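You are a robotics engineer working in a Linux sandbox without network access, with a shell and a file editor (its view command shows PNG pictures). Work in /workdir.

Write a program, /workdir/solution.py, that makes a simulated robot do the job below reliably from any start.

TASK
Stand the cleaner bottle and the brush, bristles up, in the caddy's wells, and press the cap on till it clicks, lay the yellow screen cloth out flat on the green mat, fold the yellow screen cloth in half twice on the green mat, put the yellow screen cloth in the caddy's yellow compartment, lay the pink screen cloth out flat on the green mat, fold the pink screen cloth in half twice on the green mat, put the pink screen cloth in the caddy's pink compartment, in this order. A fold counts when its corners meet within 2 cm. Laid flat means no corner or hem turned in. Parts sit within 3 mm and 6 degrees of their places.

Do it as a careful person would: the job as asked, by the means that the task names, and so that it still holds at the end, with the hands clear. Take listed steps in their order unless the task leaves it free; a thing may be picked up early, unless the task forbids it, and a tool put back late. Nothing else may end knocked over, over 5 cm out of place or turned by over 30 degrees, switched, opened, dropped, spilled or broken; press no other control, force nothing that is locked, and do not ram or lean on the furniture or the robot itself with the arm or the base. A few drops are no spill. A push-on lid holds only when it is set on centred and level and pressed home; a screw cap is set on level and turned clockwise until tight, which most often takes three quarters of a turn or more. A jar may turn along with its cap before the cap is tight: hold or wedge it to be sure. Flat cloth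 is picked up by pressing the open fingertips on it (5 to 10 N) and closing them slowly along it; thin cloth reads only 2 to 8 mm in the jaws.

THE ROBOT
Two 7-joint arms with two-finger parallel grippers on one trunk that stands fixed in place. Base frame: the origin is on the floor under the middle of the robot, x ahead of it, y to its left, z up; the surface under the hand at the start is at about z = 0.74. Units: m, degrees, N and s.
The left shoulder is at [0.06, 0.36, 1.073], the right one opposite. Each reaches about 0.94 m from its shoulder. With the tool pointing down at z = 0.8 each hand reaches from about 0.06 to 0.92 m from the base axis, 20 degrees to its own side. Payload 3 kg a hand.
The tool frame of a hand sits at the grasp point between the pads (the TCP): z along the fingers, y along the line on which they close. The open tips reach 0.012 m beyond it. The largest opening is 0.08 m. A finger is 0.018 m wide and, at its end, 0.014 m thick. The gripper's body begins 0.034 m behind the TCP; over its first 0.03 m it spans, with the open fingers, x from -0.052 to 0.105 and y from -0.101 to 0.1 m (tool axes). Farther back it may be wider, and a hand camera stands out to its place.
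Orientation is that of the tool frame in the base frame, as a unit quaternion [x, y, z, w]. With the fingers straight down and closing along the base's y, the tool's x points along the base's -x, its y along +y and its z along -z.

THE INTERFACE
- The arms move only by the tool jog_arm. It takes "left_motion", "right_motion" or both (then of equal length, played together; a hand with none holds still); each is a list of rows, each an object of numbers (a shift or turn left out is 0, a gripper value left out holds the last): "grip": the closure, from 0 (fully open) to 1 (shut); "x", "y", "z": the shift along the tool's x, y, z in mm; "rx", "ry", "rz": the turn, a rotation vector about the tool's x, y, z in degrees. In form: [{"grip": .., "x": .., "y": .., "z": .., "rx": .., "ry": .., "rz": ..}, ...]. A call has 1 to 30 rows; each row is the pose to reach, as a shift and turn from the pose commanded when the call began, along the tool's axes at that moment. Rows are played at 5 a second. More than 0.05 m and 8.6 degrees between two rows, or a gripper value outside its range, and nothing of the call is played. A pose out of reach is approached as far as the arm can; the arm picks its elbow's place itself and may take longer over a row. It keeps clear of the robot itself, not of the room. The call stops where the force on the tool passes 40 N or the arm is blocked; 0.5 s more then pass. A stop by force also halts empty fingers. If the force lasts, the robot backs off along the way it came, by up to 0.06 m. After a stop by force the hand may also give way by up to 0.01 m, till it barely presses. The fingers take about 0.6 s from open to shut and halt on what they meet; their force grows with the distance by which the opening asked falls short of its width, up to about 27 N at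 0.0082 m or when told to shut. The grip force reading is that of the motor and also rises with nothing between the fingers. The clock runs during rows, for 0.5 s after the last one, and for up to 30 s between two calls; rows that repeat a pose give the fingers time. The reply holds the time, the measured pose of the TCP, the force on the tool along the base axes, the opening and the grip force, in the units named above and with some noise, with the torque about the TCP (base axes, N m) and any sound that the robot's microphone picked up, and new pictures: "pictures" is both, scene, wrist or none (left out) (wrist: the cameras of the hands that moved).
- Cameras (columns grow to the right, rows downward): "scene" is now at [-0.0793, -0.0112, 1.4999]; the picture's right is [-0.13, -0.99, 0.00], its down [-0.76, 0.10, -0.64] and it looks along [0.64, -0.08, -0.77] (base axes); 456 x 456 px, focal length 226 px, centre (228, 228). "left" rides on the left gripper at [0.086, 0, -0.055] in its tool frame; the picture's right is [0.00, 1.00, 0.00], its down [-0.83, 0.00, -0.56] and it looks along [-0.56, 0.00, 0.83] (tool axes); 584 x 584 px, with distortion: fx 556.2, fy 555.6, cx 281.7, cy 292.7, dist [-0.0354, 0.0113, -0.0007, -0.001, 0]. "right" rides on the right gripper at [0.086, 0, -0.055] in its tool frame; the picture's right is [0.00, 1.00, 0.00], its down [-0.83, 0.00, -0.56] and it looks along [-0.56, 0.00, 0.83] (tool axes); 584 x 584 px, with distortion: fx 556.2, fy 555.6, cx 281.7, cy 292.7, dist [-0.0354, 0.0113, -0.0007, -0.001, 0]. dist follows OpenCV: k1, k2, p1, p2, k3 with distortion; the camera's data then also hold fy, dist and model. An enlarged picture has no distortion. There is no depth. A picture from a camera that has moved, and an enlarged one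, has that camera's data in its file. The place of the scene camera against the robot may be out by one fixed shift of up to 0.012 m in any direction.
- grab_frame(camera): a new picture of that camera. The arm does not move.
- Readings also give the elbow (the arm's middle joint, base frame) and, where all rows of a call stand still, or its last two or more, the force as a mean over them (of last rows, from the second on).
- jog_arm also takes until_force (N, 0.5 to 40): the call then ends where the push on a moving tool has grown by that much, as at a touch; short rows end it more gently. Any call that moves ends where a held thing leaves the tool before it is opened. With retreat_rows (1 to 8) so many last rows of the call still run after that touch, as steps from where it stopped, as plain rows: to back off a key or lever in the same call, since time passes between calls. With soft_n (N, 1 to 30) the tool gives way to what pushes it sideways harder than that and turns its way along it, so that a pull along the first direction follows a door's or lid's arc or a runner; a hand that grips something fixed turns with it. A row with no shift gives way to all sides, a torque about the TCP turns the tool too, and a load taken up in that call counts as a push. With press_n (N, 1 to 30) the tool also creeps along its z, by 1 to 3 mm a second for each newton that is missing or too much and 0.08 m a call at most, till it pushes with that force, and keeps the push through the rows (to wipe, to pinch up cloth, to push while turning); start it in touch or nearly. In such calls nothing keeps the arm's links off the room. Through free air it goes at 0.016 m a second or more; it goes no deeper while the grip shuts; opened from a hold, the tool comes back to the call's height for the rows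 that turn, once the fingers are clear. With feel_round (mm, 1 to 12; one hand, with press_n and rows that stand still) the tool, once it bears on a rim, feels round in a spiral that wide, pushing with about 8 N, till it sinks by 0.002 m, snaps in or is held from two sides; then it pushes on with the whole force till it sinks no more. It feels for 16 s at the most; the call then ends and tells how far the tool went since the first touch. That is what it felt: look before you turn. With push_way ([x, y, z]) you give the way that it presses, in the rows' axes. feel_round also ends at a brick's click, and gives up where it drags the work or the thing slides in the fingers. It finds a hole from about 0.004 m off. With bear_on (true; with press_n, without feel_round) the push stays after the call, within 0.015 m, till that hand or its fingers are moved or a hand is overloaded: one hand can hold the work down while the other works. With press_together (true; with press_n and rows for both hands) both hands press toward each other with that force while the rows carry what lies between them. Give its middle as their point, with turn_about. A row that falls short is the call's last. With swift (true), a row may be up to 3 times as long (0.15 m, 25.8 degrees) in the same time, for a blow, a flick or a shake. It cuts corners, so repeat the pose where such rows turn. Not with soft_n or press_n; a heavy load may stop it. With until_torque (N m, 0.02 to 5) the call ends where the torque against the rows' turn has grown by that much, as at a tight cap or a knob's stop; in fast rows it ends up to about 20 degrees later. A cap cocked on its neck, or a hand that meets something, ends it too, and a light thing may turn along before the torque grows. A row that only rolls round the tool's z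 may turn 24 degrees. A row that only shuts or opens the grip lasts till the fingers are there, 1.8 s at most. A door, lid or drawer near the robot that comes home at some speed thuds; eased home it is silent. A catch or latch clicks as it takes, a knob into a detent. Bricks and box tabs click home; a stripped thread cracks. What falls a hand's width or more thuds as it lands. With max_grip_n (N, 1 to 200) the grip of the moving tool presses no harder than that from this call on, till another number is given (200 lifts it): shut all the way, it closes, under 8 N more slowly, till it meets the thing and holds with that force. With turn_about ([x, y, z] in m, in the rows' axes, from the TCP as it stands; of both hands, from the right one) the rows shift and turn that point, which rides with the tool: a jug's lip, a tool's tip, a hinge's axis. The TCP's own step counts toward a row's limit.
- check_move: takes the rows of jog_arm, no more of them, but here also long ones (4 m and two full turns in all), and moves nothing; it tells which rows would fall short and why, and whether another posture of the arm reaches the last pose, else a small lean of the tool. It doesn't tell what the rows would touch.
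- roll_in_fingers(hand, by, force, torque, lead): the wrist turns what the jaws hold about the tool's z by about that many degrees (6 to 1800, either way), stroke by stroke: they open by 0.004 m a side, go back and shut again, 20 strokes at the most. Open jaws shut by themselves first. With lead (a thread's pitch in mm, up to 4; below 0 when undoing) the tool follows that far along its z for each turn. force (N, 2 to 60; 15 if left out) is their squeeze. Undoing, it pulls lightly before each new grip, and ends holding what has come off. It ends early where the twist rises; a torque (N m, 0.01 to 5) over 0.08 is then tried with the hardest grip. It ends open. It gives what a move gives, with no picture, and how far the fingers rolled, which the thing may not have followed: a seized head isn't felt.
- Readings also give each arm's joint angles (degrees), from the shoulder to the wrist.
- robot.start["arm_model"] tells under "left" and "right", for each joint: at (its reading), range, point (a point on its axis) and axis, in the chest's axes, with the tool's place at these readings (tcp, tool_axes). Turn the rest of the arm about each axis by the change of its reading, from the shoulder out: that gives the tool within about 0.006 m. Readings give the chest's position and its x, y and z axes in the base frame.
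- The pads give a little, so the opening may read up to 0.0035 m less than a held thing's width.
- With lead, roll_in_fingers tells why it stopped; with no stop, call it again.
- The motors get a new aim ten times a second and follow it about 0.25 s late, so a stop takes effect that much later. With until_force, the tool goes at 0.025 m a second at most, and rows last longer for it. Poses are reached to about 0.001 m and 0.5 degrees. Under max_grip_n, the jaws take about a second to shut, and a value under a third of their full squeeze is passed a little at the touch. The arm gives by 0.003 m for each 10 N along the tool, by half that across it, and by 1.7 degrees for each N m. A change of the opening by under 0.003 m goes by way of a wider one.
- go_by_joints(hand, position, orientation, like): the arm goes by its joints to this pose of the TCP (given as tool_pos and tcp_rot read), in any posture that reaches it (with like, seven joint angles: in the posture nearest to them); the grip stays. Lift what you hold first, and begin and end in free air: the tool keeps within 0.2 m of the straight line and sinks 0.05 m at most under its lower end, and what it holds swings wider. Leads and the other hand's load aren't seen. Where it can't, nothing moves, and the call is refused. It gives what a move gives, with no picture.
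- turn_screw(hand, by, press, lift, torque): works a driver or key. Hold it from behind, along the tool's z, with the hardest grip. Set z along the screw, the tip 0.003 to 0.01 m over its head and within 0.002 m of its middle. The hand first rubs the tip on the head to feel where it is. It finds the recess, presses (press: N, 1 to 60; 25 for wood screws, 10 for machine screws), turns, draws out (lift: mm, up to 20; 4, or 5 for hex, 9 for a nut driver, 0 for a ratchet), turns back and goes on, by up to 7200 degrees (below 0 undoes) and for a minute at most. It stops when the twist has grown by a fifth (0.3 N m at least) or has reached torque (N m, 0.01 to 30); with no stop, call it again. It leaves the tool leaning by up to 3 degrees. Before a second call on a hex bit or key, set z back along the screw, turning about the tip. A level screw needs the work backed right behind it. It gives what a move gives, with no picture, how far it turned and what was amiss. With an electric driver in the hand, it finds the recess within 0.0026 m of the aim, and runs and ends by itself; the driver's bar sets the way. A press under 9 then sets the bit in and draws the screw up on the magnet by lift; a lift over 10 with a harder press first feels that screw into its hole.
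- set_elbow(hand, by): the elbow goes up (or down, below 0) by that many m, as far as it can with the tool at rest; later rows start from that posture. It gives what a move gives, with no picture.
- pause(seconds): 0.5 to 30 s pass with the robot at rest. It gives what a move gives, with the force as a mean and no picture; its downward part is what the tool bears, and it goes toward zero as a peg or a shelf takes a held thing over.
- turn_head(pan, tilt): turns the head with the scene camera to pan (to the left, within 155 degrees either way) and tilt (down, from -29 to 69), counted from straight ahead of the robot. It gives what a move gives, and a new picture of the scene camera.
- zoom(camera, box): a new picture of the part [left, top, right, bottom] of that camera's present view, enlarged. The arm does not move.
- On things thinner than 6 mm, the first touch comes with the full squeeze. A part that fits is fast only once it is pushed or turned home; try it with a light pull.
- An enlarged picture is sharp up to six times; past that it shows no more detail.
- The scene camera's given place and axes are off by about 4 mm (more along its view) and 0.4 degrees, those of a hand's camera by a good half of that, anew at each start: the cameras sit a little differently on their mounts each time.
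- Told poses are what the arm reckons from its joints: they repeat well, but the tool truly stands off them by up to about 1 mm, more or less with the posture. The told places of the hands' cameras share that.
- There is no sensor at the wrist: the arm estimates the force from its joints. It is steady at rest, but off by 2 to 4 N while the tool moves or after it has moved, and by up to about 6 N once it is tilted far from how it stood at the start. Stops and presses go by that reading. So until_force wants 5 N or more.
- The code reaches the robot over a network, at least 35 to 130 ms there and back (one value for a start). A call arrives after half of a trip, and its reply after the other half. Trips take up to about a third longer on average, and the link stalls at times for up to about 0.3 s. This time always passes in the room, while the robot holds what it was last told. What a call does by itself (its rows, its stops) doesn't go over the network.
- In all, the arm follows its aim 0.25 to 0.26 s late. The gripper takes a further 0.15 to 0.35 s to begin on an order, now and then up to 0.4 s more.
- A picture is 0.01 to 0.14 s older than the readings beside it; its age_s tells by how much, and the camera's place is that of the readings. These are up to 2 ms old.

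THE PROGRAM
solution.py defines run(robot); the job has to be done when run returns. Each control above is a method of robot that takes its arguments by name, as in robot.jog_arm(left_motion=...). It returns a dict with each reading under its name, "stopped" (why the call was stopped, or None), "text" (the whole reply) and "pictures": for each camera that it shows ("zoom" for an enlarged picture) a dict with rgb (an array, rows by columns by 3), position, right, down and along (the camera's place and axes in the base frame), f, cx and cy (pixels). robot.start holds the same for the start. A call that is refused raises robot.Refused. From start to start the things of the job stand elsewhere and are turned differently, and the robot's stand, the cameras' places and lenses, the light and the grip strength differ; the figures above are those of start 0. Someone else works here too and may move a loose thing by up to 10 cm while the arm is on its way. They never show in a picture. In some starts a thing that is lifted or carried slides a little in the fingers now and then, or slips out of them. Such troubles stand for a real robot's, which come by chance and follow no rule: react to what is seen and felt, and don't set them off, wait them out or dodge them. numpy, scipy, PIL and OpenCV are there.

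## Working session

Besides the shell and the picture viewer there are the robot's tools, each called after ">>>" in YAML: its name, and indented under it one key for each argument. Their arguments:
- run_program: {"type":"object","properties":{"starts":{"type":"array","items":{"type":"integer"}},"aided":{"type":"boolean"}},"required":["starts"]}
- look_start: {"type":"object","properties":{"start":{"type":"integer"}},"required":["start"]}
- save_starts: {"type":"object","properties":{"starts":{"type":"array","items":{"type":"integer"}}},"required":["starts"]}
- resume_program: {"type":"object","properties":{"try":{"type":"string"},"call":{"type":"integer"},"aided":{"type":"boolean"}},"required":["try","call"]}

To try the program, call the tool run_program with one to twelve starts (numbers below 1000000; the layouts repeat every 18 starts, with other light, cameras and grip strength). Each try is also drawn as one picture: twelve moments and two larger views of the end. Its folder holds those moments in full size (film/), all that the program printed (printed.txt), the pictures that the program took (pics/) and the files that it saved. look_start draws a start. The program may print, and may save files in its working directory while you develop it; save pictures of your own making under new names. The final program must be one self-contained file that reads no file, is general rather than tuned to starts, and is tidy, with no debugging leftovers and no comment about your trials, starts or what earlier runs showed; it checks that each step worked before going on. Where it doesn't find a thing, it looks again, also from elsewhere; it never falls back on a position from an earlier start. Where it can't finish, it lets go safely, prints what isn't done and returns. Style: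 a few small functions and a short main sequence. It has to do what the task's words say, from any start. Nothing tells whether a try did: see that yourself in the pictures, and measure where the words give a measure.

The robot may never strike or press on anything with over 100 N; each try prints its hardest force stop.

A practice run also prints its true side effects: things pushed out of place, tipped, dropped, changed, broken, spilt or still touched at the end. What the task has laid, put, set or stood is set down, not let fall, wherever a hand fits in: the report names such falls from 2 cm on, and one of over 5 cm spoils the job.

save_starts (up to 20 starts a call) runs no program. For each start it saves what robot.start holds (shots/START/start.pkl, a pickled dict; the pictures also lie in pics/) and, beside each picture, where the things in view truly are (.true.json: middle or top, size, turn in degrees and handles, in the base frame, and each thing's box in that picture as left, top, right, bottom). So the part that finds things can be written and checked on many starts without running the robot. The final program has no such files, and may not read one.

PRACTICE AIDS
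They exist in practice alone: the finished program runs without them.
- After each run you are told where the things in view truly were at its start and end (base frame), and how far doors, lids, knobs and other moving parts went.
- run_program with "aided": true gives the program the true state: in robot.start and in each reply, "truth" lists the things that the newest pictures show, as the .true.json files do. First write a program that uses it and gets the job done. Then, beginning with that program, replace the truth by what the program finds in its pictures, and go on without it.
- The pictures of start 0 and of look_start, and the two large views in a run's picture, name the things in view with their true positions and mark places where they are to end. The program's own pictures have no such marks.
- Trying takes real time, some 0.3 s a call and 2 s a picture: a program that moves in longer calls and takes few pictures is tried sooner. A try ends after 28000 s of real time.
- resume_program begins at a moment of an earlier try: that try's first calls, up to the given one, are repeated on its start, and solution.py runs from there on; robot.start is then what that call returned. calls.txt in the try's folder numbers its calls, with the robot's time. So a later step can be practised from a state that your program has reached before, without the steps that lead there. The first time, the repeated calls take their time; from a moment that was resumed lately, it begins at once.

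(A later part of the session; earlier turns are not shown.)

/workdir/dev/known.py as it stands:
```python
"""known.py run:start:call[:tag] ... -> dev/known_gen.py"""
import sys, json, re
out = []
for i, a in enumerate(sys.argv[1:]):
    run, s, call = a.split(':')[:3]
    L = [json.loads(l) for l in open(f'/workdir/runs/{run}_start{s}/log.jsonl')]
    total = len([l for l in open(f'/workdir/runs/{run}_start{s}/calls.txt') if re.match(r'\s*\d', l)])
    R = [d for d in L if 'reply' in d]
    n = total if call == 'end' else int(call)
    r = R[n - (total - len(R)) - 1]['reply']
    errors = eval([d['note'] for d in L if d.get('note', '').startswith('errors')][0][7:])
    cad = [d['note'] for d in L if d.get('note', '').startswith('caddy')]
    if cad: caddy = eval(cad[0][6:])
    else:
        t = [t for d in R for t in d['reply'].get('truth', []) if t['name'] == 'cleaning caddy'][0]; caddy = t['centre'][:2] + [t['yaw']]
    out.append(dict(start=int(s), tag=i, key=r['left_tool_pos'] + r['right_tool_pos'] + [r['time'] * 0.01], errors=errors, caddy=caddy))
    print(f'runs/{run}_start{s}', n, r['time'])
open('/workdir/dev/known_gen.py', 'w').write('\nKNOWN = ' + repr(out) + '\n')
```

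```bash
cd /workdir; ls; ls dev; wc -l dev/*.py solution.py
```

```text
__pycache__
dev
pics
runs
shots
solution.py
start0
view
blank.png
cam.py
cloth.py
core.py
devlib.py
e1.py
e2.py
e3.py
e4.py
e5.py
e6.py
e7.py
e8.py
e9.py
f1.py
f2.py
f3.py
grid.sh
hooks.py
known.py
known_gen.py
lib0.py
logger.py
mk.sh
mk2.sh
mock.py
notes.py
off.py
prim0.py
seq.py
sheet.py
showlog.py
skills.py
vis0.py
   103 dev/cam.py
   159 dev/cloth.py
   113 dev/core.py
   109 dev/devlib.py
    36 dev/e1.py
    57 dev/e2.py
    18 dev/e3.py
    28 dev/e4.py
    83 dev/e5.py
    68 dev/e6.py
    25 dev/e7.py
    11 dev/e8.py
    13 dev/e9.py
    21 dev/f1.py
    21 dev/f2.py
    48 dev/f3.py
    44 dev/hooks.py
    18 dev/known.py
     2 dev/known_gen.py
   122 dev/lib0.py
    26 dev/logger.py
    48 dev/mock.py
     9 dev/notes.py
    20 dev/off.py
    68 dev/prim0.py
    11 dev/seq.py
    14 dev/sheet.py
    15 dev/showlog.py
   309 dev/skills.py
    57 dev/vis0.py
   802 solution.py
  2478 total
```

```bash
cd /workdir; cat dev/core.py dev/cam.py
```

```text
from collections import namedtuple
from itertools import combinations, permutations, product

import numpy as np
import cv2
from scipy.ndimage import gaussian_filter1d, maximum_filter1d
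from scipy.spatial.transform import Rotation as Rot

TABLE = 0.74
TOUCH = TABLE + 0.0125      # TCP height at which the fingertips meet the mat
SIDE = {'left': 1, 'right': -1}
KEEP = float('nan')


class Failed(Exception):
    """A step that could not be done."""


def unit(v):
    return v / (np.linalg.norm(v, axis=-1, keepdims=True) + 1e-12)


def cross(a, b):
    return a[..., 0] * b[..., 1] - a[..., 1] * b[..., 0]


def perp(v):
    return np.array([-v[1], v[0]])


def heading(v):
    return np.degrees(np.arctan2(v[1], v[0]))


def towards(angle):
    return np.array([np.cos(np.radians(angle)), np.sin(np.radians(angle))])


def wrap(angle, middle=0.0, period=360.0):
    return (angle - middle + period / 2) % period - period / 2 + middle


def dist(a, b):
    return float(np.linalg.norm(np.asarray(a)[:2] - np.asarray(b)[:2]))


def attitude(yaw, pitch=0.0, roll=0.0):
    """Fingers down, the hand camera looking towards yaw; pitch leans the hand over to the camera's side."""
    return Rot.from_euler('ZYX', [yaw, -pitch, roll], degrees=True) * Rot.from_quat([0, 1, 0, 0])


def closure(opening):
    return float(np.clip(1 - opening / 0.08, 0, 1))


class Arms:
    """Moves the hands through poses (x, y, z, yaw, pitch, roll) in the base frame."""

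    def __init__(self, robot):
        self.robot, self.state = robot, robot.start

    def jog(self, **call):
        self.state = self.robot.jog_arm(**call)
        return self.state

    def pose(self, hand):
        turn = Rot.from_quat(self.state[hand + '_tcp_rot']) * Rot.from_quat([0, 1, 0, 0]).inv()
        yaw, pitch, roll = turn.as_euler('ZYX', degrees=True)
        return np.array([*self.state[hand + '_tool_pos'], wrap(yaw, -80 * SIDE[hand]), -pitch, roll])

    def width(self, hand):
        return self.state[hand + '_width']

    def rows(self, hand, path, grip):
        origin, back = np.array(self.state[hand + '_tool_pos']), Rot.from_quat(self.state[hand + '_tcp_rot']).inv()
        rows = []
        for q in path:
            step = (*back.apply(q[:3] - origin) * 1000, *(back * attitude(*q[3:])).as_rotvec(degrees=True))
            rows.append(dict(zip(('x', 'y', 'z', 'rx', 'ry', 'rz'), map(float, step))))
            if grip is not None:
                rows[-1]['grip'] = grip
        return rows

    def move(self, goals, speed=0.23, smooth=1, opening=None, **options):
        """goals: hand -> waypoints, KEEP or a missing value holding the last. smooth averages rows against swinging."""
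        ways = {}
        for hand, points in goals.items():
            way = [self.pose(hand)]
            for point in points:
                q = np.r_[point, [KEEP] * (6 - len(point))]
                way.append(np.where(np.isnan(q), way[-1], q))
            ways[hand] = np.array(way)
        steps = [np.diff(way, axis=0) for way in ways.values()]
        seconds = np.max([np.maximum(np.linalg.norm(d[:, :3], axis=1) / speed, np.linalg.norm(d[:, 3:], axis=1) / 38)
                          for d in steps], axis=0)
        knots = np.r_[0, np.cumsum(seconds + 1e-6)]
        times = np.linspace(0, knots[-1], int(np.ceil(knots[-1] / 0.2)) + 1)[1:]
        paths = {}
        for hand, way in ways.items():
            path = np.array([np.interp(times, knots, column) for column in way.T]).T
            path = np.vstack([way[:1]] * (smooth - 1) + [path] + [way[-1:]] * (smooth - 1))
            paths[hand] = np.array([path[i:i + smooth].mean(axis=0) for i in range(len(path) - smooth + 1)])
        count = len(times) + smooth - 1
        grip = None if opening is None else closure(opening)
        pictures = options.pop('pictures', None)
        for first in range(0, count, 30):
            if pictures and first + 30 >= count:
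                options['pictures'] = pictures
            reply = self.jog(**{hand + '_motion': self.rows(hand, path[first:first + 30], grip)
                                for hand, path in paths.items()}, **options)
            if reply['stopped']:
                break
        return reply


# ---------------------------------------------------------------- pictures

def axes(pic):
    return np.array([pic['right'], pic['down'], pic['along']])


def lens(pic):
    matrix = np.array([[pic['f'], 0, pic['cx'] - 0.5], [0, pic.get('fy') or pic['f'], pic['cy'] - 0.5], [0, 0, 1]])
    return matrix, np.array(pic['dist'] if pic.get('dist') is not None else [0] * 5, float)


def project(pic, points):
    """Pixels of points of the base frame; those far outside the view are put just outside it."""
    local = (np.reshape(points, (-1, 3)) - pic['position']) @ axes(pic).T
    local = np.clip(local / np.maximum(local[:, 2:], 1e-3), -1.5, 1.5)
    return cv2.projectPoints(local, np.zeros(3), np.zeros(3), *lens(pic))[0][:, 0]


def on_plane(pic, pixels, z):
    flat = cv2.undistortPoints(np.reshape(pixels, (-1, 1, 2)).astype(float), *lens(pic))[:, 0]
    rays = np.c_[flat, np.ones(len(flat))] @ axes(pic)
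    return (pic['position'] + rays * (z - pic['position'][2]) / rays[:, 2:])[:, :2]


class Plan:
    """A picture redrawn as seen from straight above, true to scale at height z; rows run along x, columns along y."""

    def __init__(self, pic, centre, half, z=TABLE, step=0.001):
        self.origin, self.step = np.asarray(centre[:2]) - half, step
        size = int(2 * half / step)
        coarse = np.arange(0, size + 8, 8) * step
        grid = np.stack(np.meshgrid(coarse + self.origin[0], coarse + self.origin[1], z, indexing='ij'), axis=-1)
        pixels = project(pic, grid).reshape(len(coarse), len(coarse), 2).astype(np.float32)
        pixels = cv2.warpAffine(pixels, np.eye(2, 3) * 8, (size, size))
        self.rgb = cv2.remap(pic['rgb'], pixels, None, cv2.INTER_LINEAR)

    def points(self, pixels):
        return np.reshape(pixels, (-1, 2))[:, ::-1] * self.step + self.origin

    def pixels(self, points):
        return np.round((np.reshape(points, (-1, 2)) - self.origin) / self.step)[:, ::-1].astype(np.int32)

    def outlines(self, mask):
        """The outlines of a mask, the largest first."""
        found = cv2.findContours(mask, cv2.RETR_EXTERNAL, cv2.CHAIN_APPROX_NONE)[0]
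        return [self.points(c) for c in sorted(found, key=cv2.contourArea, reverse=True)]


def colour(rgb, name):
    r, g, b = cv2.split(cv2.GaussianBlur(rgb.astype(np.float32), (0, 0), 0.9) + 1)
    rg, rb, bg = (r - g) / (r + g), (r - b) / (r + b), (b - g) / (b + g)
    mask = {'yellow': (rg > -0.06) & (rg < 0.2) & (rb > 0.16) & (bg < -0.11) & (r > 25),
            'pink': (rg > 0.09) & (bg > -0.04) & (r > 25),
            'green': (rg < -0.1) & (bg < -0.02),
            'blue': (rb < -0.25) & (bg > 0.08)}[name]
    return mask.astype(np.uint8)


def mat_marks(plan):
    """The mat's ruling with the shading taken out, and where the bare mat is."""
    grey = np.log(plan.rgb.astype(np.float32) @ [0.5, 0.3, 0.2] + 8)
    marks = cv2.GaussianBlur(grey, (0, 0), 1.3) - cv2.GaussianBlur(grey, (0, 0), 5)
    bare = cv2.erode(colour(cv2.medianBlur(plan.rgb, 7), 'green'), np.ones((41, 41), np.uint8))
    return np.clip(100 + marks * 1000, 0, 255).astype(np.uint8), bare


def mount_effect(pic, points):
    """How points seen on the table shift with a shift and a turn of the camera along its own axes."""
    rays = np.c_[points, np.full(len(points), TABLE)] - pic['position']
    moves = np.concatenate([np.tile(axes(pic), (len(rays), 1, 1)), np.cross(axes(pic), rays[:, None])], axis=1)
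    return (moves - rays[:, None] * moves[..., 2:] / rays[:, None, 2:])[..., :2].transpose(0, 2, 1)


def mount_errors(views, centre):
    """The errors of the hand cameras' mounts that make all views (hand, picture) of the mat agree."""
    plans = [Plan(pic, centre, 0.25) for _, pic in views]
    marks = [mat_marks(plan) for plan in plans]
    effects, misses = [np.zeros((0, 12))], [np.zeros(0)]
    for i, j in combinations(range(len(views)), 2):
        first = cv2.goodFeaturesToTrack(marks[i][0], 40, 0.1, 30, mask=marks[i][1] & marks[j][1], blockSize=9)
        if first is None:
            continue
        second = cv2.calcOpticalFlowPyrLK(marks[i][0], marks[j][0], first, None, winSize=(25, 25), maxLevel=1)[0]
        a, b = plans[i].points(first), plans[j].points(second)
        effect = np.zeros((len(a), 2, 2, 6))
        effect[:, :, int(views[i][0] == 'right')] += mount_effect(views[i][1], a)
        effect[:, :, int(views[j][0] == 'right')] -= mount_effect(views[j][1], b)
        effects.append(effect.reshape(-1, 12))
        misses.append((b - a).ravel())
    spread = np.tile(np.repeat([0.002, 0.004], 3), 2)
    effect, miss = np.vstack(effects) * spread, np.concatenate(misses)
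    errors = np.zeros(12)
    for scale in (0.004, 0.002, 0.001, 0.0007):
        weight = 1 / (1 + ((effect @ errors - miss) / scale) ** 2) / 0.002 ** 2
        errors = np.linalg.solve(effect.T * weight @ effect + np.eye(12), effect.T * weight @ miss)
    return dict(zip(SIDE, (errors * spread).reshape(2, 6)))


def corrected(pic, error):
    turned = Rot.from_rotvec(error[3:] @ axes(pic)).apply(axes(pic))
    return {**pic, 'position': pic['position'] + error[:3] @ axes(pic), **dict(zip(('right', 'down', 'along'), turned))}
```

```bash
cd /workdir; cat dev/cloth.py dev/skills.py
```

```text
# ---------------------------------------------------------------- reading a cloth's outline

SIZE = 0.295        # side of a cloth
SPAN = 0.056        # opening with which one layer is pinched up
P = dict(over=0.01, h=0.018, back=0.008, tilt=0, grip=20, loosen=0, pics='none')
STEP = 0.002        # spacing of an outline's points

Tip = namedtuple('Tip', 'index at edges runs corner')
Spot = namedtuple('Spot', 'at across shift')
Hold = namedtuple('Hold', 'worth spots body corner_hand length')


def area(ring):
    return cross(ring, np.roll(ring, -1, axis=0)).sum() / 2


def evened(outline):
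    """The outline smoothed, counter-clockwise and in even steps."""
    ring = gaussian_filter1d(outline if area(outline) > 0 else outline[::-1], 1.5, axis=0, mode='wrap')
    ring = np.vstack([ring, ring[:1]])
    length = np.r_[0, np.cumsum(np.linalg.norm(np.diff(ring, axis=0), axis=1))]
    return np.array([np.interp(np.arange(0, length[-1], STEP), length, column) for column in ring.T]).T


def stretch_of(ring, first, last):
    way = 1 if last >= first else -1
    return ring[np.arange(first, last + way, way) % len(ring)]


def bow(part):
    """How far the points of a piece of outline lie to the left of its chord."""
    return cross(unit(part[-1] - part[0]), part - part[0])


def straight_run(ring, index, way):
    """How far the outline goes on from a tip without a marked bend."""
    for count in range(16, 220, 2):
        part = stretch_of(ring, index + 8 * way, index + count * way)
        turn = unit(part[-1] - part[-7]) @ unit(part[-1] - part[0])
        if abs(bow(part)).max() > 0.003 + 0.05 * count * STEP or (turn < 0.7 and abs(bow(part)).max() > 0.007):
            break
    return (count - 6) * STEP


def tips(ring):
    """The outline's convex points; corner tells from 0 to 1 how much one looks like a corner of the cloth."""
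    def bend(count):
        before, after = ring - np.roll(ring, count, axis=0), np.roll(ring, -count, axis=0) - ring
        return np.degrees(np.arctan2(cross(before, after), (before * after).sum(axis=1)))
    turn = (bend(6) + bend(11) + bend(16)) / 3
    found = []
    for i in np.flatnonzero((turn > 28) & (turn == maximum_filter1d(turn, 25, mode='wrap'))):
        sides = [stretch_of(ring, i + 9 * way, i + 30 * way) for way in (-1, 1)]
        edges = [unit(side[-1] - side[0]) for side in sides]
        angle = np.degrees(np.arccos(np.clip(edges[0] @ edges[1], -1, 1)))
        meet = sides[0][0] + edges[0] * cross(sides[1][0] - sides[0][0], edges[1]) / (cross(*edges) + 1e-9)
        crooked = sum(abs(bow(side)).max() for side in sides)
        corner = np.exp(-((angle - 90) / 24) ** 2 - (dist(meet, ring[i]) / 0.028) ** 2) / (1 + (crooked / 0.005) ** 2)
        found.append(Tip(i, meet if corner > 0.3 else ring[i], edges, [straight_run(ring, i, way) for way in (-1, 1)], corner))
    return found


def hem_spot(at, inward):
    """A pinch across a hem. The inner finger stands still and the outer one draws the hem towards it."""
    return Spot(at + inward * (SPAN / 2 + P['over']), heading(inward), inward * SPAN / 2)


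def corner_spot(tip, side):
    edge = tip.edges[side]
    return hem_spot(tip.at + 0.014 * edge, perp(edge) * (1 if side else -1))


def edge_spot(ring, index):
    part = stretch_of(ring, index - 8, index + 8)
    return hem_spot(part[8], perp(unit(part[-1] - part[0])))


def tip_spots(tip):
    """Ways to take hold at a tip. Flat cloth only rises between fingers that close along its threads."""
    if tip.corner > 0.3:
        return [corner_spot(tip, side) for side in (0, 1)]
    inward = unit(tip.edges[0] + tip.edges[1])
    return [Spot(tip.at + 0.028 * inward, heading(inward) + 90, np.zeros(2))]


def by_hand(*spots):
    return dict(zip(SIDE, sorted(spots, key=lambda spot: -spot.at[1])))


def on_cloth(ring, spot):
    inner = spot.at + spot.shift * 1.2
    return cv2.pointPolygonTest(ring.astype(np.float32), tuple(map(float, inner)), False) > 0


def corner_holds(ring, found):
    """Two-hand holds at both corners of a hem."""
    for a, b in permutations([tip for tip in found if tip.corner > 0.12], 2):
        hem = stretch_of(ring, a.index, a.index + (b.index - a.index) % len(ring))
        length, waves = len(hem) * STEP, bow(hem)
        if 0.24 < length < SIZE + 0.035 and dist(a.at, b.at) > 0.2 and -0.022 < waves.min() and waves.max() < 0.045:
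            first, second = corner_spot(a, 1), corner_spot(b, 0)
            worth = 3 * np.sqrt(a.corner * b.corner) * np.exp(-((length - SIZE) / 0.05) ** 2) / (1 + np.ptp(waves) / 0.04)
            yield Hold(worth, by_hand(first, second), unit(first.shift + second.shift), None, SIZE - 0.028)


def hem_holds(ring, found):
    """Two-hand holds on a hem: at one of its corners, and as far along it as it lies open."""
    for tip, side in product(found, (0, 1)):
        first, way = corner_spot(tip, side), 2 * side - 1
        if tip.runs[side] < SIZE + 0.02 and on_cloth(ring, first):
            for reach in np.arange(min(tip.runs[side] - 0.025, 0.25), 0.115, -0.02):
                second = edge_spot(ring, tip.index + way * int(reach / STEP))
                spots = by_hand(first, second)
                hand = 'left' if spots['left'] is first else 'right'
                if on_cloth(ring, second):
                    yield Hold((0.1 + 0.9 * tip.corner) * (reach / 0.24) ** 1.5, spots, unit(first.shift), hand, reach)


def cross_holds(ring, found):
    """Two-hand holds at far ends. Opposite corners would only double the cloth into a triangle."""
    for a, b in permutations(found, 2):
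        length = dist(a.at, b.at)
        seconds = tip_spots(b) if length < 0.36 else [edge_spot(ring, b.index + count) for count in (-40, 40)]
        for first, second in product(tip_spots(a), seconds):
            if dist(first.at, second.at) > 0.2:
                yield Hold(min(length, 0.36) * (0.3 + 0.5 * a.corner) * (0.8 + 0.2 * b.corner), by_hand(first, second), None, None, 0.34)


def quad(ring):
    """Corners, counter-clockwise, of the four straight sides that fit an outline."""
    box = cv2.boxPoints(cv2.minAreaRect(ring.astype(np.float32))).astype(float)
    box = box if area(box) > 0 else box[::-1]
    lines = []
    for a, b in zip(box, np.roll(box, -1, axis=0)):
        along = unit(b - a)
        part, depth = (ring - a) @ along / dist(a, b), cross(along, ring - a)
        near = ring[(part > 0.1) & (part < 0.9) & (depth < 0.4 * abs(cross(along, box - a)).max())]
        near = near if len(near) > 5 else np.array([a, b])
        lines.append(cv2.fitLine(near.astype(np.float32) * 1000, cv2.DIST_L1, 0, 0.01, 0.001).ravel())
    return np.array([(p[2:] + p[:2] * cross(q[2:] - p[2:], q[:2]) / cross(p[:2], q[:2])) / 1000
                     for p, q in zip(np.roll(lines, 1, axis=0), lines)])


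def side_lengths(corners):
    return np.linalg.norm(np.roll(corners, -1, axis=0) - corners, axis=1)


def misfit(ring, corners):
    """How far an outline strays from a four-sided figure, a missing corner included."""
    figure = corners.astype(np.float32)
    stray = max(abs(cv2.pointPolygonTest(figure, tuple(map(float, p)), True)) for p in ring[::2])
    return max(stray, *(np.linalg.norm(ring - corner, axis=1).min() for corner in corners))


def lies_flat(ring):
    corners = quad(ring)
    return area(ring) > 0.95 * SIZE ** 2 and misfit(ring, corners) < 0.011 and side_lengths(corners).min() > SIZE - 0.012


# ---------------------------------------------------------------- the work place

REACH = 0.79
SHOULDER = {hand: np.array([0.06, 0.36 * side]) for hand, side in SIDE.items()}


def view_pose(centre, height, yaw, pitch=-30):
    """The hand pose whose camera looks at a point of the table from that height."""
    turn = attitude(yaw, pitch)
    along = turn.apply([-0.56, 0, 0.83])
    camera = np.array([*centre[:2], TABLE]) + along * height / along[2]
    return (*(camera - turn.apply([0.086, 0, -0.055])), yaw, pitch, 0)


def in_reach(hand, point):
    return 0.24 < dist(point, SHOULDER[hand]) < REACH and point[0] > 0.27


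def pair(middle, angle, gap, z, pitch=0):
    """Poses of two hands side by side, cameras outward, the pair facing angle."""
    return {hand: (*(middle + side * towards(angle + 90) * gap / 2), z, angle - 90 * side, pitch, 0)
            for hand, side in SIDE.items()}


def in_turn(*pairs):
    return {hand: [poses[hand] for poses in pairs] for hand in SIDE}


def pair_angle(left, right):
    return wrap(heading(np.subtract(left[:2], right[:2])) - 90)


def lean(gap):
    """Hands that work close together lean apart."""
    return float(np.clip((0.16 - gap) * 250, 0, 15))


class Bench(Arms):
    """The arms together with what has been found out about the work place."""

    errors = {}     # of the hand cameras' mounts
    mat = None      # near edge, far edge, left edge
    caddy = None    # middle, and direction from the yellow to the pink compartment
    other = None    # outline of the cloth that waits its turn

    def picture(self, hand):
        return corrected(self.state['pictures'][hand], self.errors.get(hand, np.zeros(6)))

    def calibrate(self, centre):
        views = []
        for turn, height, pitch in ((50, 0.3, 0), (0, 0.47, -8), (-50, 0.3, 0)):
            self.move({hand: [view_pose(centre, height, turn - 90 * side, pitch)] for hand, side in SIDE.items()},
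                      smooth=2, opening=0.08, pictures='wrist')
            views += [(hand, self.state['pictures'][hand]) for hand in SIDE]
        self.errors = mount_errors(views, centre)

    def caddy_corners(self, margin=0.0):
        middle, along = self.caddy
        return np.array([middle + a * (0.195 + margin) * along + b * (0.128 + margin) * perp(along)
                         for a, b in ((-1, -1), (1, -1), (1, 1), (-1, 1))])

    def room(self):
        """The free part of the mat: its near, right and left bounds."""
        return max(self.mat[0] + 0.02, 0.38), self.caddy_corners()[:, 1].max() + 0.04, self.mat[2] - 0.16

    def placed(self, figure):
        """The shift that brings a figure into the free part of the mat, as near to both arms as may be."""
        near, right, left = self.room()
        low, high = np.min(figure, axis=0), np.max(figure, axis=0)
        return np.array([near - low[0], max(right - low[1], min(-(low[1] + high[1]) / 2, left - high[1]))])

    def rest_pose(self, hand):
        y = self.room()[1] - 0.2 if hand == 'right' else self.room()[1] + 0.35
        return (0.45, y, 1.03, -90 * SIDE[hand], 0, 0)

    def cloth_outlines(self, name, centre, height):
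        """Outlines of a colour beside the caddy, and whether the largest is seen whole."""
        self.move({'left': [view_pose(centre - np.array([0, 0.1 * height]), height, -90)], 'right': [self.rest_pose('right')]},
                  opening=0.08, pictures='wrist')
        pic = self.picture('left')
        self.plan = plan = Plan(pic, centre, 0.36, TABLE + 0.002)
        mask = cv2.morphologyEx(colour(plan.rgb, name), cv2.MORPH_CLOSE, np.ones((3, 3), np.uint8))
        cv2.fillPoly(mask, [plan.pixels(self.caddy_corners(-0.005))], 0)
        found = [evened(outline) for outline in plan.outlines(mask)[:1] if abs(area(outline)) > 0.003]
        if not found:
            return None, False
        u, v = project(pic, np.c_[found[0], np.full(len(found[0]), TABLE)]).T
        across = abs(u - pic['cx'])
        return found[0], not np.any((across > 274) | (v < 6) | (v > 576) | ((v > 420) & (across > 188)))

    def find_cloth(self, name, guess, height=0.52):
        near, right, left = self.room()
        others = [np.array([x, y]) for y in (left, right + 0.15) for x in (near + 0.28, near + 0.1)]
        centre, ring = np.asarray(guess), None
        for _ in range(6):
            centre = np.array([np.clip(centre[0], 0.42, 0.74), centre[1]])
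            ring, whole = self.cloth_outlines(name, centre, height)
            if whole:
                break
            height = 0.58
            if ring is None and not others:
                break
            centre = others.pop(0) if ring is None else (ring.min(axis=0) + ring.max(axis=0)) / 2
        if ring is None:
            raise Failed(f'the {name} cloth is not to be seen')
        return ring

    def can_pinch(self, hand, spot):
        fingers = [spot.at + towards(spot.across) * offset for offset in (-0.04, 0, 0.04)]
        if not (in_reach(hand, spot.at) and in_reach(hand, spot.at + spot.shift)):
            return False
        if not all(self.mat[0] - 0.012 < x < self.mat[1] + 0.012 and y < self.mat[2] + 0.02 for x, y in fingers):
            return False
        blocks = [self.caddy_corners(0.008)] + ([] if self.other is None else [self.other])
        return all(cv2.pointPolygonTest(block.astype(np.float32), tuple(map(float, p)), True) < -0.012
                   for block in blocks for p in fingers)

    def can_hold(self, spots):
        left, right = spots['left'].at, spots['right'].at
        angle, gap = pair_angle(left, right), dist(left, right)
        yaws = [wrap(spots[hand].across + 90, angle - 90 * side, 180) for hand, side in SIDE.items()]
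        twist = max(abs(yaw - angle + 90 * side) for yaw, side in zip(yaws, SIDE.values()))
        return (abs(angle) < (62 if gap > 0.2 else 50) and gap > 0.095 + 0.002 * twist
                and all(abs(yaw + 80 * side) < 90 for yaw, side in zip(yaws, SIDE.values()))
                and all(self.can_pinch(hand, spot) for hand, spot in spots.items()))


# ---------------------------------------------------------------- handling cloth

def slide_rows(bench, hand, openings, shift):
    """Rows that take the fingers through the openings while the hand shifts along with them."""
    pose = bench.pose(hand)
    parts = np.r_[0, (np.array(openings[:-1]) - openings[0]) / (openings[-1] - openings[0])]
    path = np.array([[*(pose[:2] + part * shift), *pose[2:]] for part in parts])
    if not np.any(shift):
        path[-2::-2, 3] += 0.6      # a row without any motion would wait for the fingers
    return [{**row, 'grip': closure(opening)} for row, opening in zip(bench.rows(hand, path, None), openings)]


def holding(bench, hands):
    return [hand for hand in hands if bench.width(hand) > 0.0009]


def pinch(bench, spots, span=SPAN, force=7, rise=0.03):
    """Presses the open fingertips on the cloth, closes them slowly and lifts a little. True if every hand has cloth."""
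    angle, pitch = 0, 0
    if len(spots) == 2:
        angle, pitch = pair_angle(spots['left'].at, spots['right'].at), lean(dist(spots['left'].at, spots['right'].at))
    goals = {hand: [bench.rest_pose(hand)] for hand in SIDE}
    for hand, spot in spots.items():
        yaw = wrap(spot.across + 90, angle - (90 if len(spots) == 2 else 80) * SIDE[hand], 180)
        goals[hand] = [(*spot.at, TOUCH + 0.07, yaw, pitch, 0)]
    bench.move(goals, opening=span, max_grip_n=200)
    if any(dist(bench.pose(hand), spot.at) > 0.006 for hand, spot in spots.items()):
        return False
    bench.move({hand: [(*spot.at, TOUCH + 0.008)] for hand, spot in spots.items()}, speed=0.16)
    openings = [span] * 4 + list(np.linspace(span, 0, 8)[1:]) + [0, 0]
    bench.jog(**{hand + '_motion': slide_rows(bench, hand, openings, spot.shift) for hand, spot in spots.items()},
              press_n=force)
    bench.move({hand: [(KEEP, KEEP, TOUCH + rise)] for hand in spots}, speed=0.06, opening=0, max_grip_n=P['grip'])
    return len(holding(bench, spots)) == len(spots)


def smooth_out(bench, shifts, span=SPAN, force=4, first=0):
    """Opens the fingers while they press on the cloth, which spreads what they had pinched up, and lifts them."""
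    openings = [first] * 3 + list(np.linspace(first, span, 6)[1:]) + [span] * 2
    bench.jog(**{hand + '_motion': slide_rows(bench, hand, openings, shift) for hand, shift in shifts.items()},
              press_n=force, max_grip_n=200)
    bench.move({hand: [(KEEP, KEEP, TOUCH + 0.08)] for hand in shifts})


def put_back(bench, spots, span=SPAN):
    if all(dist(bench.pose(hand), spot.at + spot.shift) < 0.02 and bench.pose(hand)[2] < TOUCH + 0.05
           for hand, spot in spots.items()):
        bench.move({hand: [(KEEP, KEEP, TOUCH + 0.005)] for hand in spots}, speed=0.08)
        smooth_out(bench, {hand: -spot.shift for hand, spot in spots.items()}, span, 7)


def let_down(bench):
    """Sets down whatever still hangs from a hand."""
    near, right, left = bench.room()
    for hand in holding(bench, [hand for hand in SIDE if bench.width(hand) < 0.03]):
        other = 'left' if hand == 'right' else 'right'
        x, y = near + 0.12, right + (0.34 if hand == 'left' else 0.06)
        bench.move({hand: [(KEEP, KEEP, 1.1), (x, y - 0.25 * SIDE[hand], 1.1), (x, y, TOUCH + 0.012)],
                    other: [(KEEP, KEEP, 1.1), bench.rest_pose(other), ()]}, smooth=3)
        bench.move({hand: [()]}, opening=0.06)
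        bench.move({hand: [(KEEP, KEEP, TOUCH + 0.08)]})


def drag_out(bench, ring, first, last, skip=0):
    """Lifts the cloth by one tip and draws it along the mat from first to last, so that a corner trails."""
    middle = ring.mean(axis=0)
    ranked = sorted(tips(ring), key=lambda tip: -tip.corner - 4 * dist(tip.at, middle))
    spots = [spot for tip in ranked for spot in tip_spots(tip)] + [edge_spot(ring, i) for i in range(0, len(ring), 20)]
    choices = [(hand, spot) for hand in SIDE for spot in spots if bench.can_pinch(hand, spot)]
    if not choices:
        raise Failed('no part of the cloth can be reached')
    hand, spot = choices[skip % len(choices)]
    show(bench, {hand: spot}, 'drag')
    if not pinch(bench, {hand: spot}):
        put_back(bench, {hand: spot})
        return False
    if hand == 'right':
        let_down(bench)
        return True
    over = middle if in_reach(hand, middle) else spot.at
    bench.move({hand: [(*over, 1.0), (*over, 1.16), (*first, 1.16, -90)]}, smooth=4)
    bench.move({hand: [(*(first + 0.36 * (last - first)), 1.04), (*(first + 0.87 * (last - first)), 0.81),
                       (*last, TOUCH + 0.01)]}, speed=0.19, smooth=3)
    bench.move({hand: [()]}, opening=0.06)
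    bench.move({hand: [(KEEP, KEEP, TOUCH + 0.08)]})
    return True


def lay_course(bench, hold, gap, top):
    """Where a held cloth is laid: the pair's angle, the way of the drag, its length and end, and the cloth's middle."""
    held = pair_angle(hold.spots['left'].at, hold.spots['right'].at)
    way = -1 if hold.body is None or hold.body @ towards(held) > 0 else 1
    side = SIDE.get(hold.corner_hand, 1)
    courses = []
    for angle in (35 * side, 0) if hold.corner_hand and hold.length < 0.17 else (0,):
        ahead, across = way * towards(angle), side * towards(angle + 90)
        if hold.body is None:
            figure = [across * (gap / 2 + 0.03), -across * (gap / 2 + 0.03), ahead * 0.07, -ahead * 0.22]
        else:
            corner = across * (gap / 2 + 0.014) + ahead * 0.07
            figure = [corner - a * across - b * ahead for a in (0, min(gap + 0.07, SIZE)) for b in (0, SIZE)]
        end = bench.placed(figure)
        runs = [run for run in np.arange(0.1, top - TABLE, 0.01)
                if all(in_reach(hand, pose) for back in (0, run) for hand, pose in pair(end - ahead * back, angle, gap, 0).items())]
        courses.append((angle, ahead, max(runs, default=0.1), end, end + (np.min(figure, axis=0) + np.max(figure, axis=0)) / 2))
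    return max(courses, key=lambda course: min(course[2], 0.27))


def spread(bench, hold):
    """Lifts the cloth in two hands, pulls it taut and lays it down with its body trailing. Gives its new middle."""
    if not pinch(bench, hold.spots):
        note(bench, 'MISS', bench.width('left'), bench.width('right'))
        put_back(bench, hold.spots)
        return None
    left, right = bench.pose('left')[:2], bench.pose('right')[:2]
    gap = dist(left, right)
    pitch, top = lean(gap), 1.04 if hold.length > 0.22 and hold.body is not None else 1.1
    angle, ahead, run, end, middle = lay_course(bench, hold, max(gap, hold.length), top)
    start, over = end - ahead * run, (left + right) / 2 + (0 if hold.body is None else 0.08 * hold.body)
    bench.move(in_turn(pair(over, pair_angle(left, right), gap, 0.97, pitch), pair(start, angle, gap, top, pitch)), smooth=4)
    if len(holding(bench, SIDE)) == 2:
        bench.move(in_turn(pair(start, angle, max(gap, hold.length) + 0.05, top, pitch)), speed=0.025, until_force=5)
    note(bench, 'gap', round(gap, 3), round(dist(bench.pose('left'), bench.pose('right')), 3), 'run', round(run, 2), bench.width('left'), bench.width('right'))
    gap = dist(bench.pose('left'), bench.pose('right')) - 0.006
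    low = TOUCH + P['h']
    course = [(run, top), (0.66 * run, TABLE + 0.72 * (top - TABLE)), (0.08, 0.81), (0.03, low), (0, low)]
    def tilted(poses, t): return {hand: (*pose[:5], t * SIDE[hand] * np.sign(ahead @ towards(angle))) for hand, pose in poses.items()}
    if len(holding(bench, SIDE)) == 2:
        bench.move(in_turn(*[tilted(pair(end - ahead * back, angle, gap, z, pitch), P['tilt'] * (z < 0.85)) for back, z in course]), speed=0.16, smooth=4, pictures=P['pics'])
    if len(holding(bench, SIDE)) < 2:
        note(bench, 'LOST', bench.width('left'), bench.width('right'))
        let_down(bench)
        return middle
    if P['loosen']:
        bench.move({hand: [()] for hand in SIDE}, opening=P['loosen'])
    steps = [tilted(pair(end - ahead * P['back'], angle, gap, TOUCH + 0.003 + P['tilt'] * 0.00015, pitch), P['tilt'])]
    if P['tilt']: steps.append(pair(end - ahead * (P['back'] - 0.003), angle, gap, TOUCH + 0.002, pitch))
    bench.move(in_turn(*steps), speed=0.04, pictures=P['pics'])
    note(bench, 'down', bench.pose('left')[:2].round(3).tolist(), bench.pose('right')[:2].round(3).tolist(), ahead.round(2).tolist())
    smooth_out(bench, {hand: ahead * 0.05 for hand in SIDE}, 0.08, 5, P['loosen'])
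    return middle


def lay_flat(bench, name, guess, rounds=8):
    """Opens the cloth out step by step. Gives its outline once it lies flat."""
    near, right, left = bench.room()
    misses, crossed = 0, False
    for step in range(rounds + 1):
        ring = bench.find_cloth(name, guess)
        found, guess = tips(ring), ring.mean(axis=0)
        seen(bench, name, ring, found)
        if before_step(bench, name, ring, step == rounds):
            return ring
        holds = [*corner_holds(ring, found), *hem_holds(ring, found), *([] if crossed else cross_holds(ring, found))]
        holds = sorted((hold for hold in holds if hold.worth > 0.11), key=lambda hold: -hold.worth)
        hold = next((hold for hold in holds if bench.can_hold(hold.spots)), None)
        if hold and misses < 2:
            show(bench, hold.spots, f'{"x" if hold.body is None else "h" if hold.corner_hand else "c"}{hold.worth:.1f} {P.get("v", "")}')
            middle = spread(bench, hold)
            misses, guess, crossed = (misses + 1, guess, crossed) if middle is None else (0, middle, hold.body is None)
        elif drag_out(bench, ring, np.array([near + 0.1, right + 0.02]), np.array([near + 0.1, right + 0.44]), misses):
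            misses, guess, crossed = 0, np.array([near + 0.1, right + 0.24]), False
        else:
            misses += 1
    return None


def move_aside(bench, name, guess, x=None):
    """Gathers the cloth that has to wait at the mat's far left if it is in the other's way."""
    near, right, left = bench.room()
    x, y = x or min(bench.mat[1] - 0.1, 0.8), bench.mat[2] - 0.085
    for attempt in range(3):
        ring = bench.find_cloth(name, guess)
        seen(bench, name, ring, tips(ring))
        if attempt == 2 or not np.any((ring[:, 0] < near + 0.33) & (ring[:, 1] < min(right + 0.38, left - 0.04))):
            break
        if drag_out(bench, ring, np.array([x - 0.08, y]), np.array([x + 0.02, y]), attempt):
            guess = np.array([x - 0.04, y])
    show(bench, {}, 'aside')
    return ring
```

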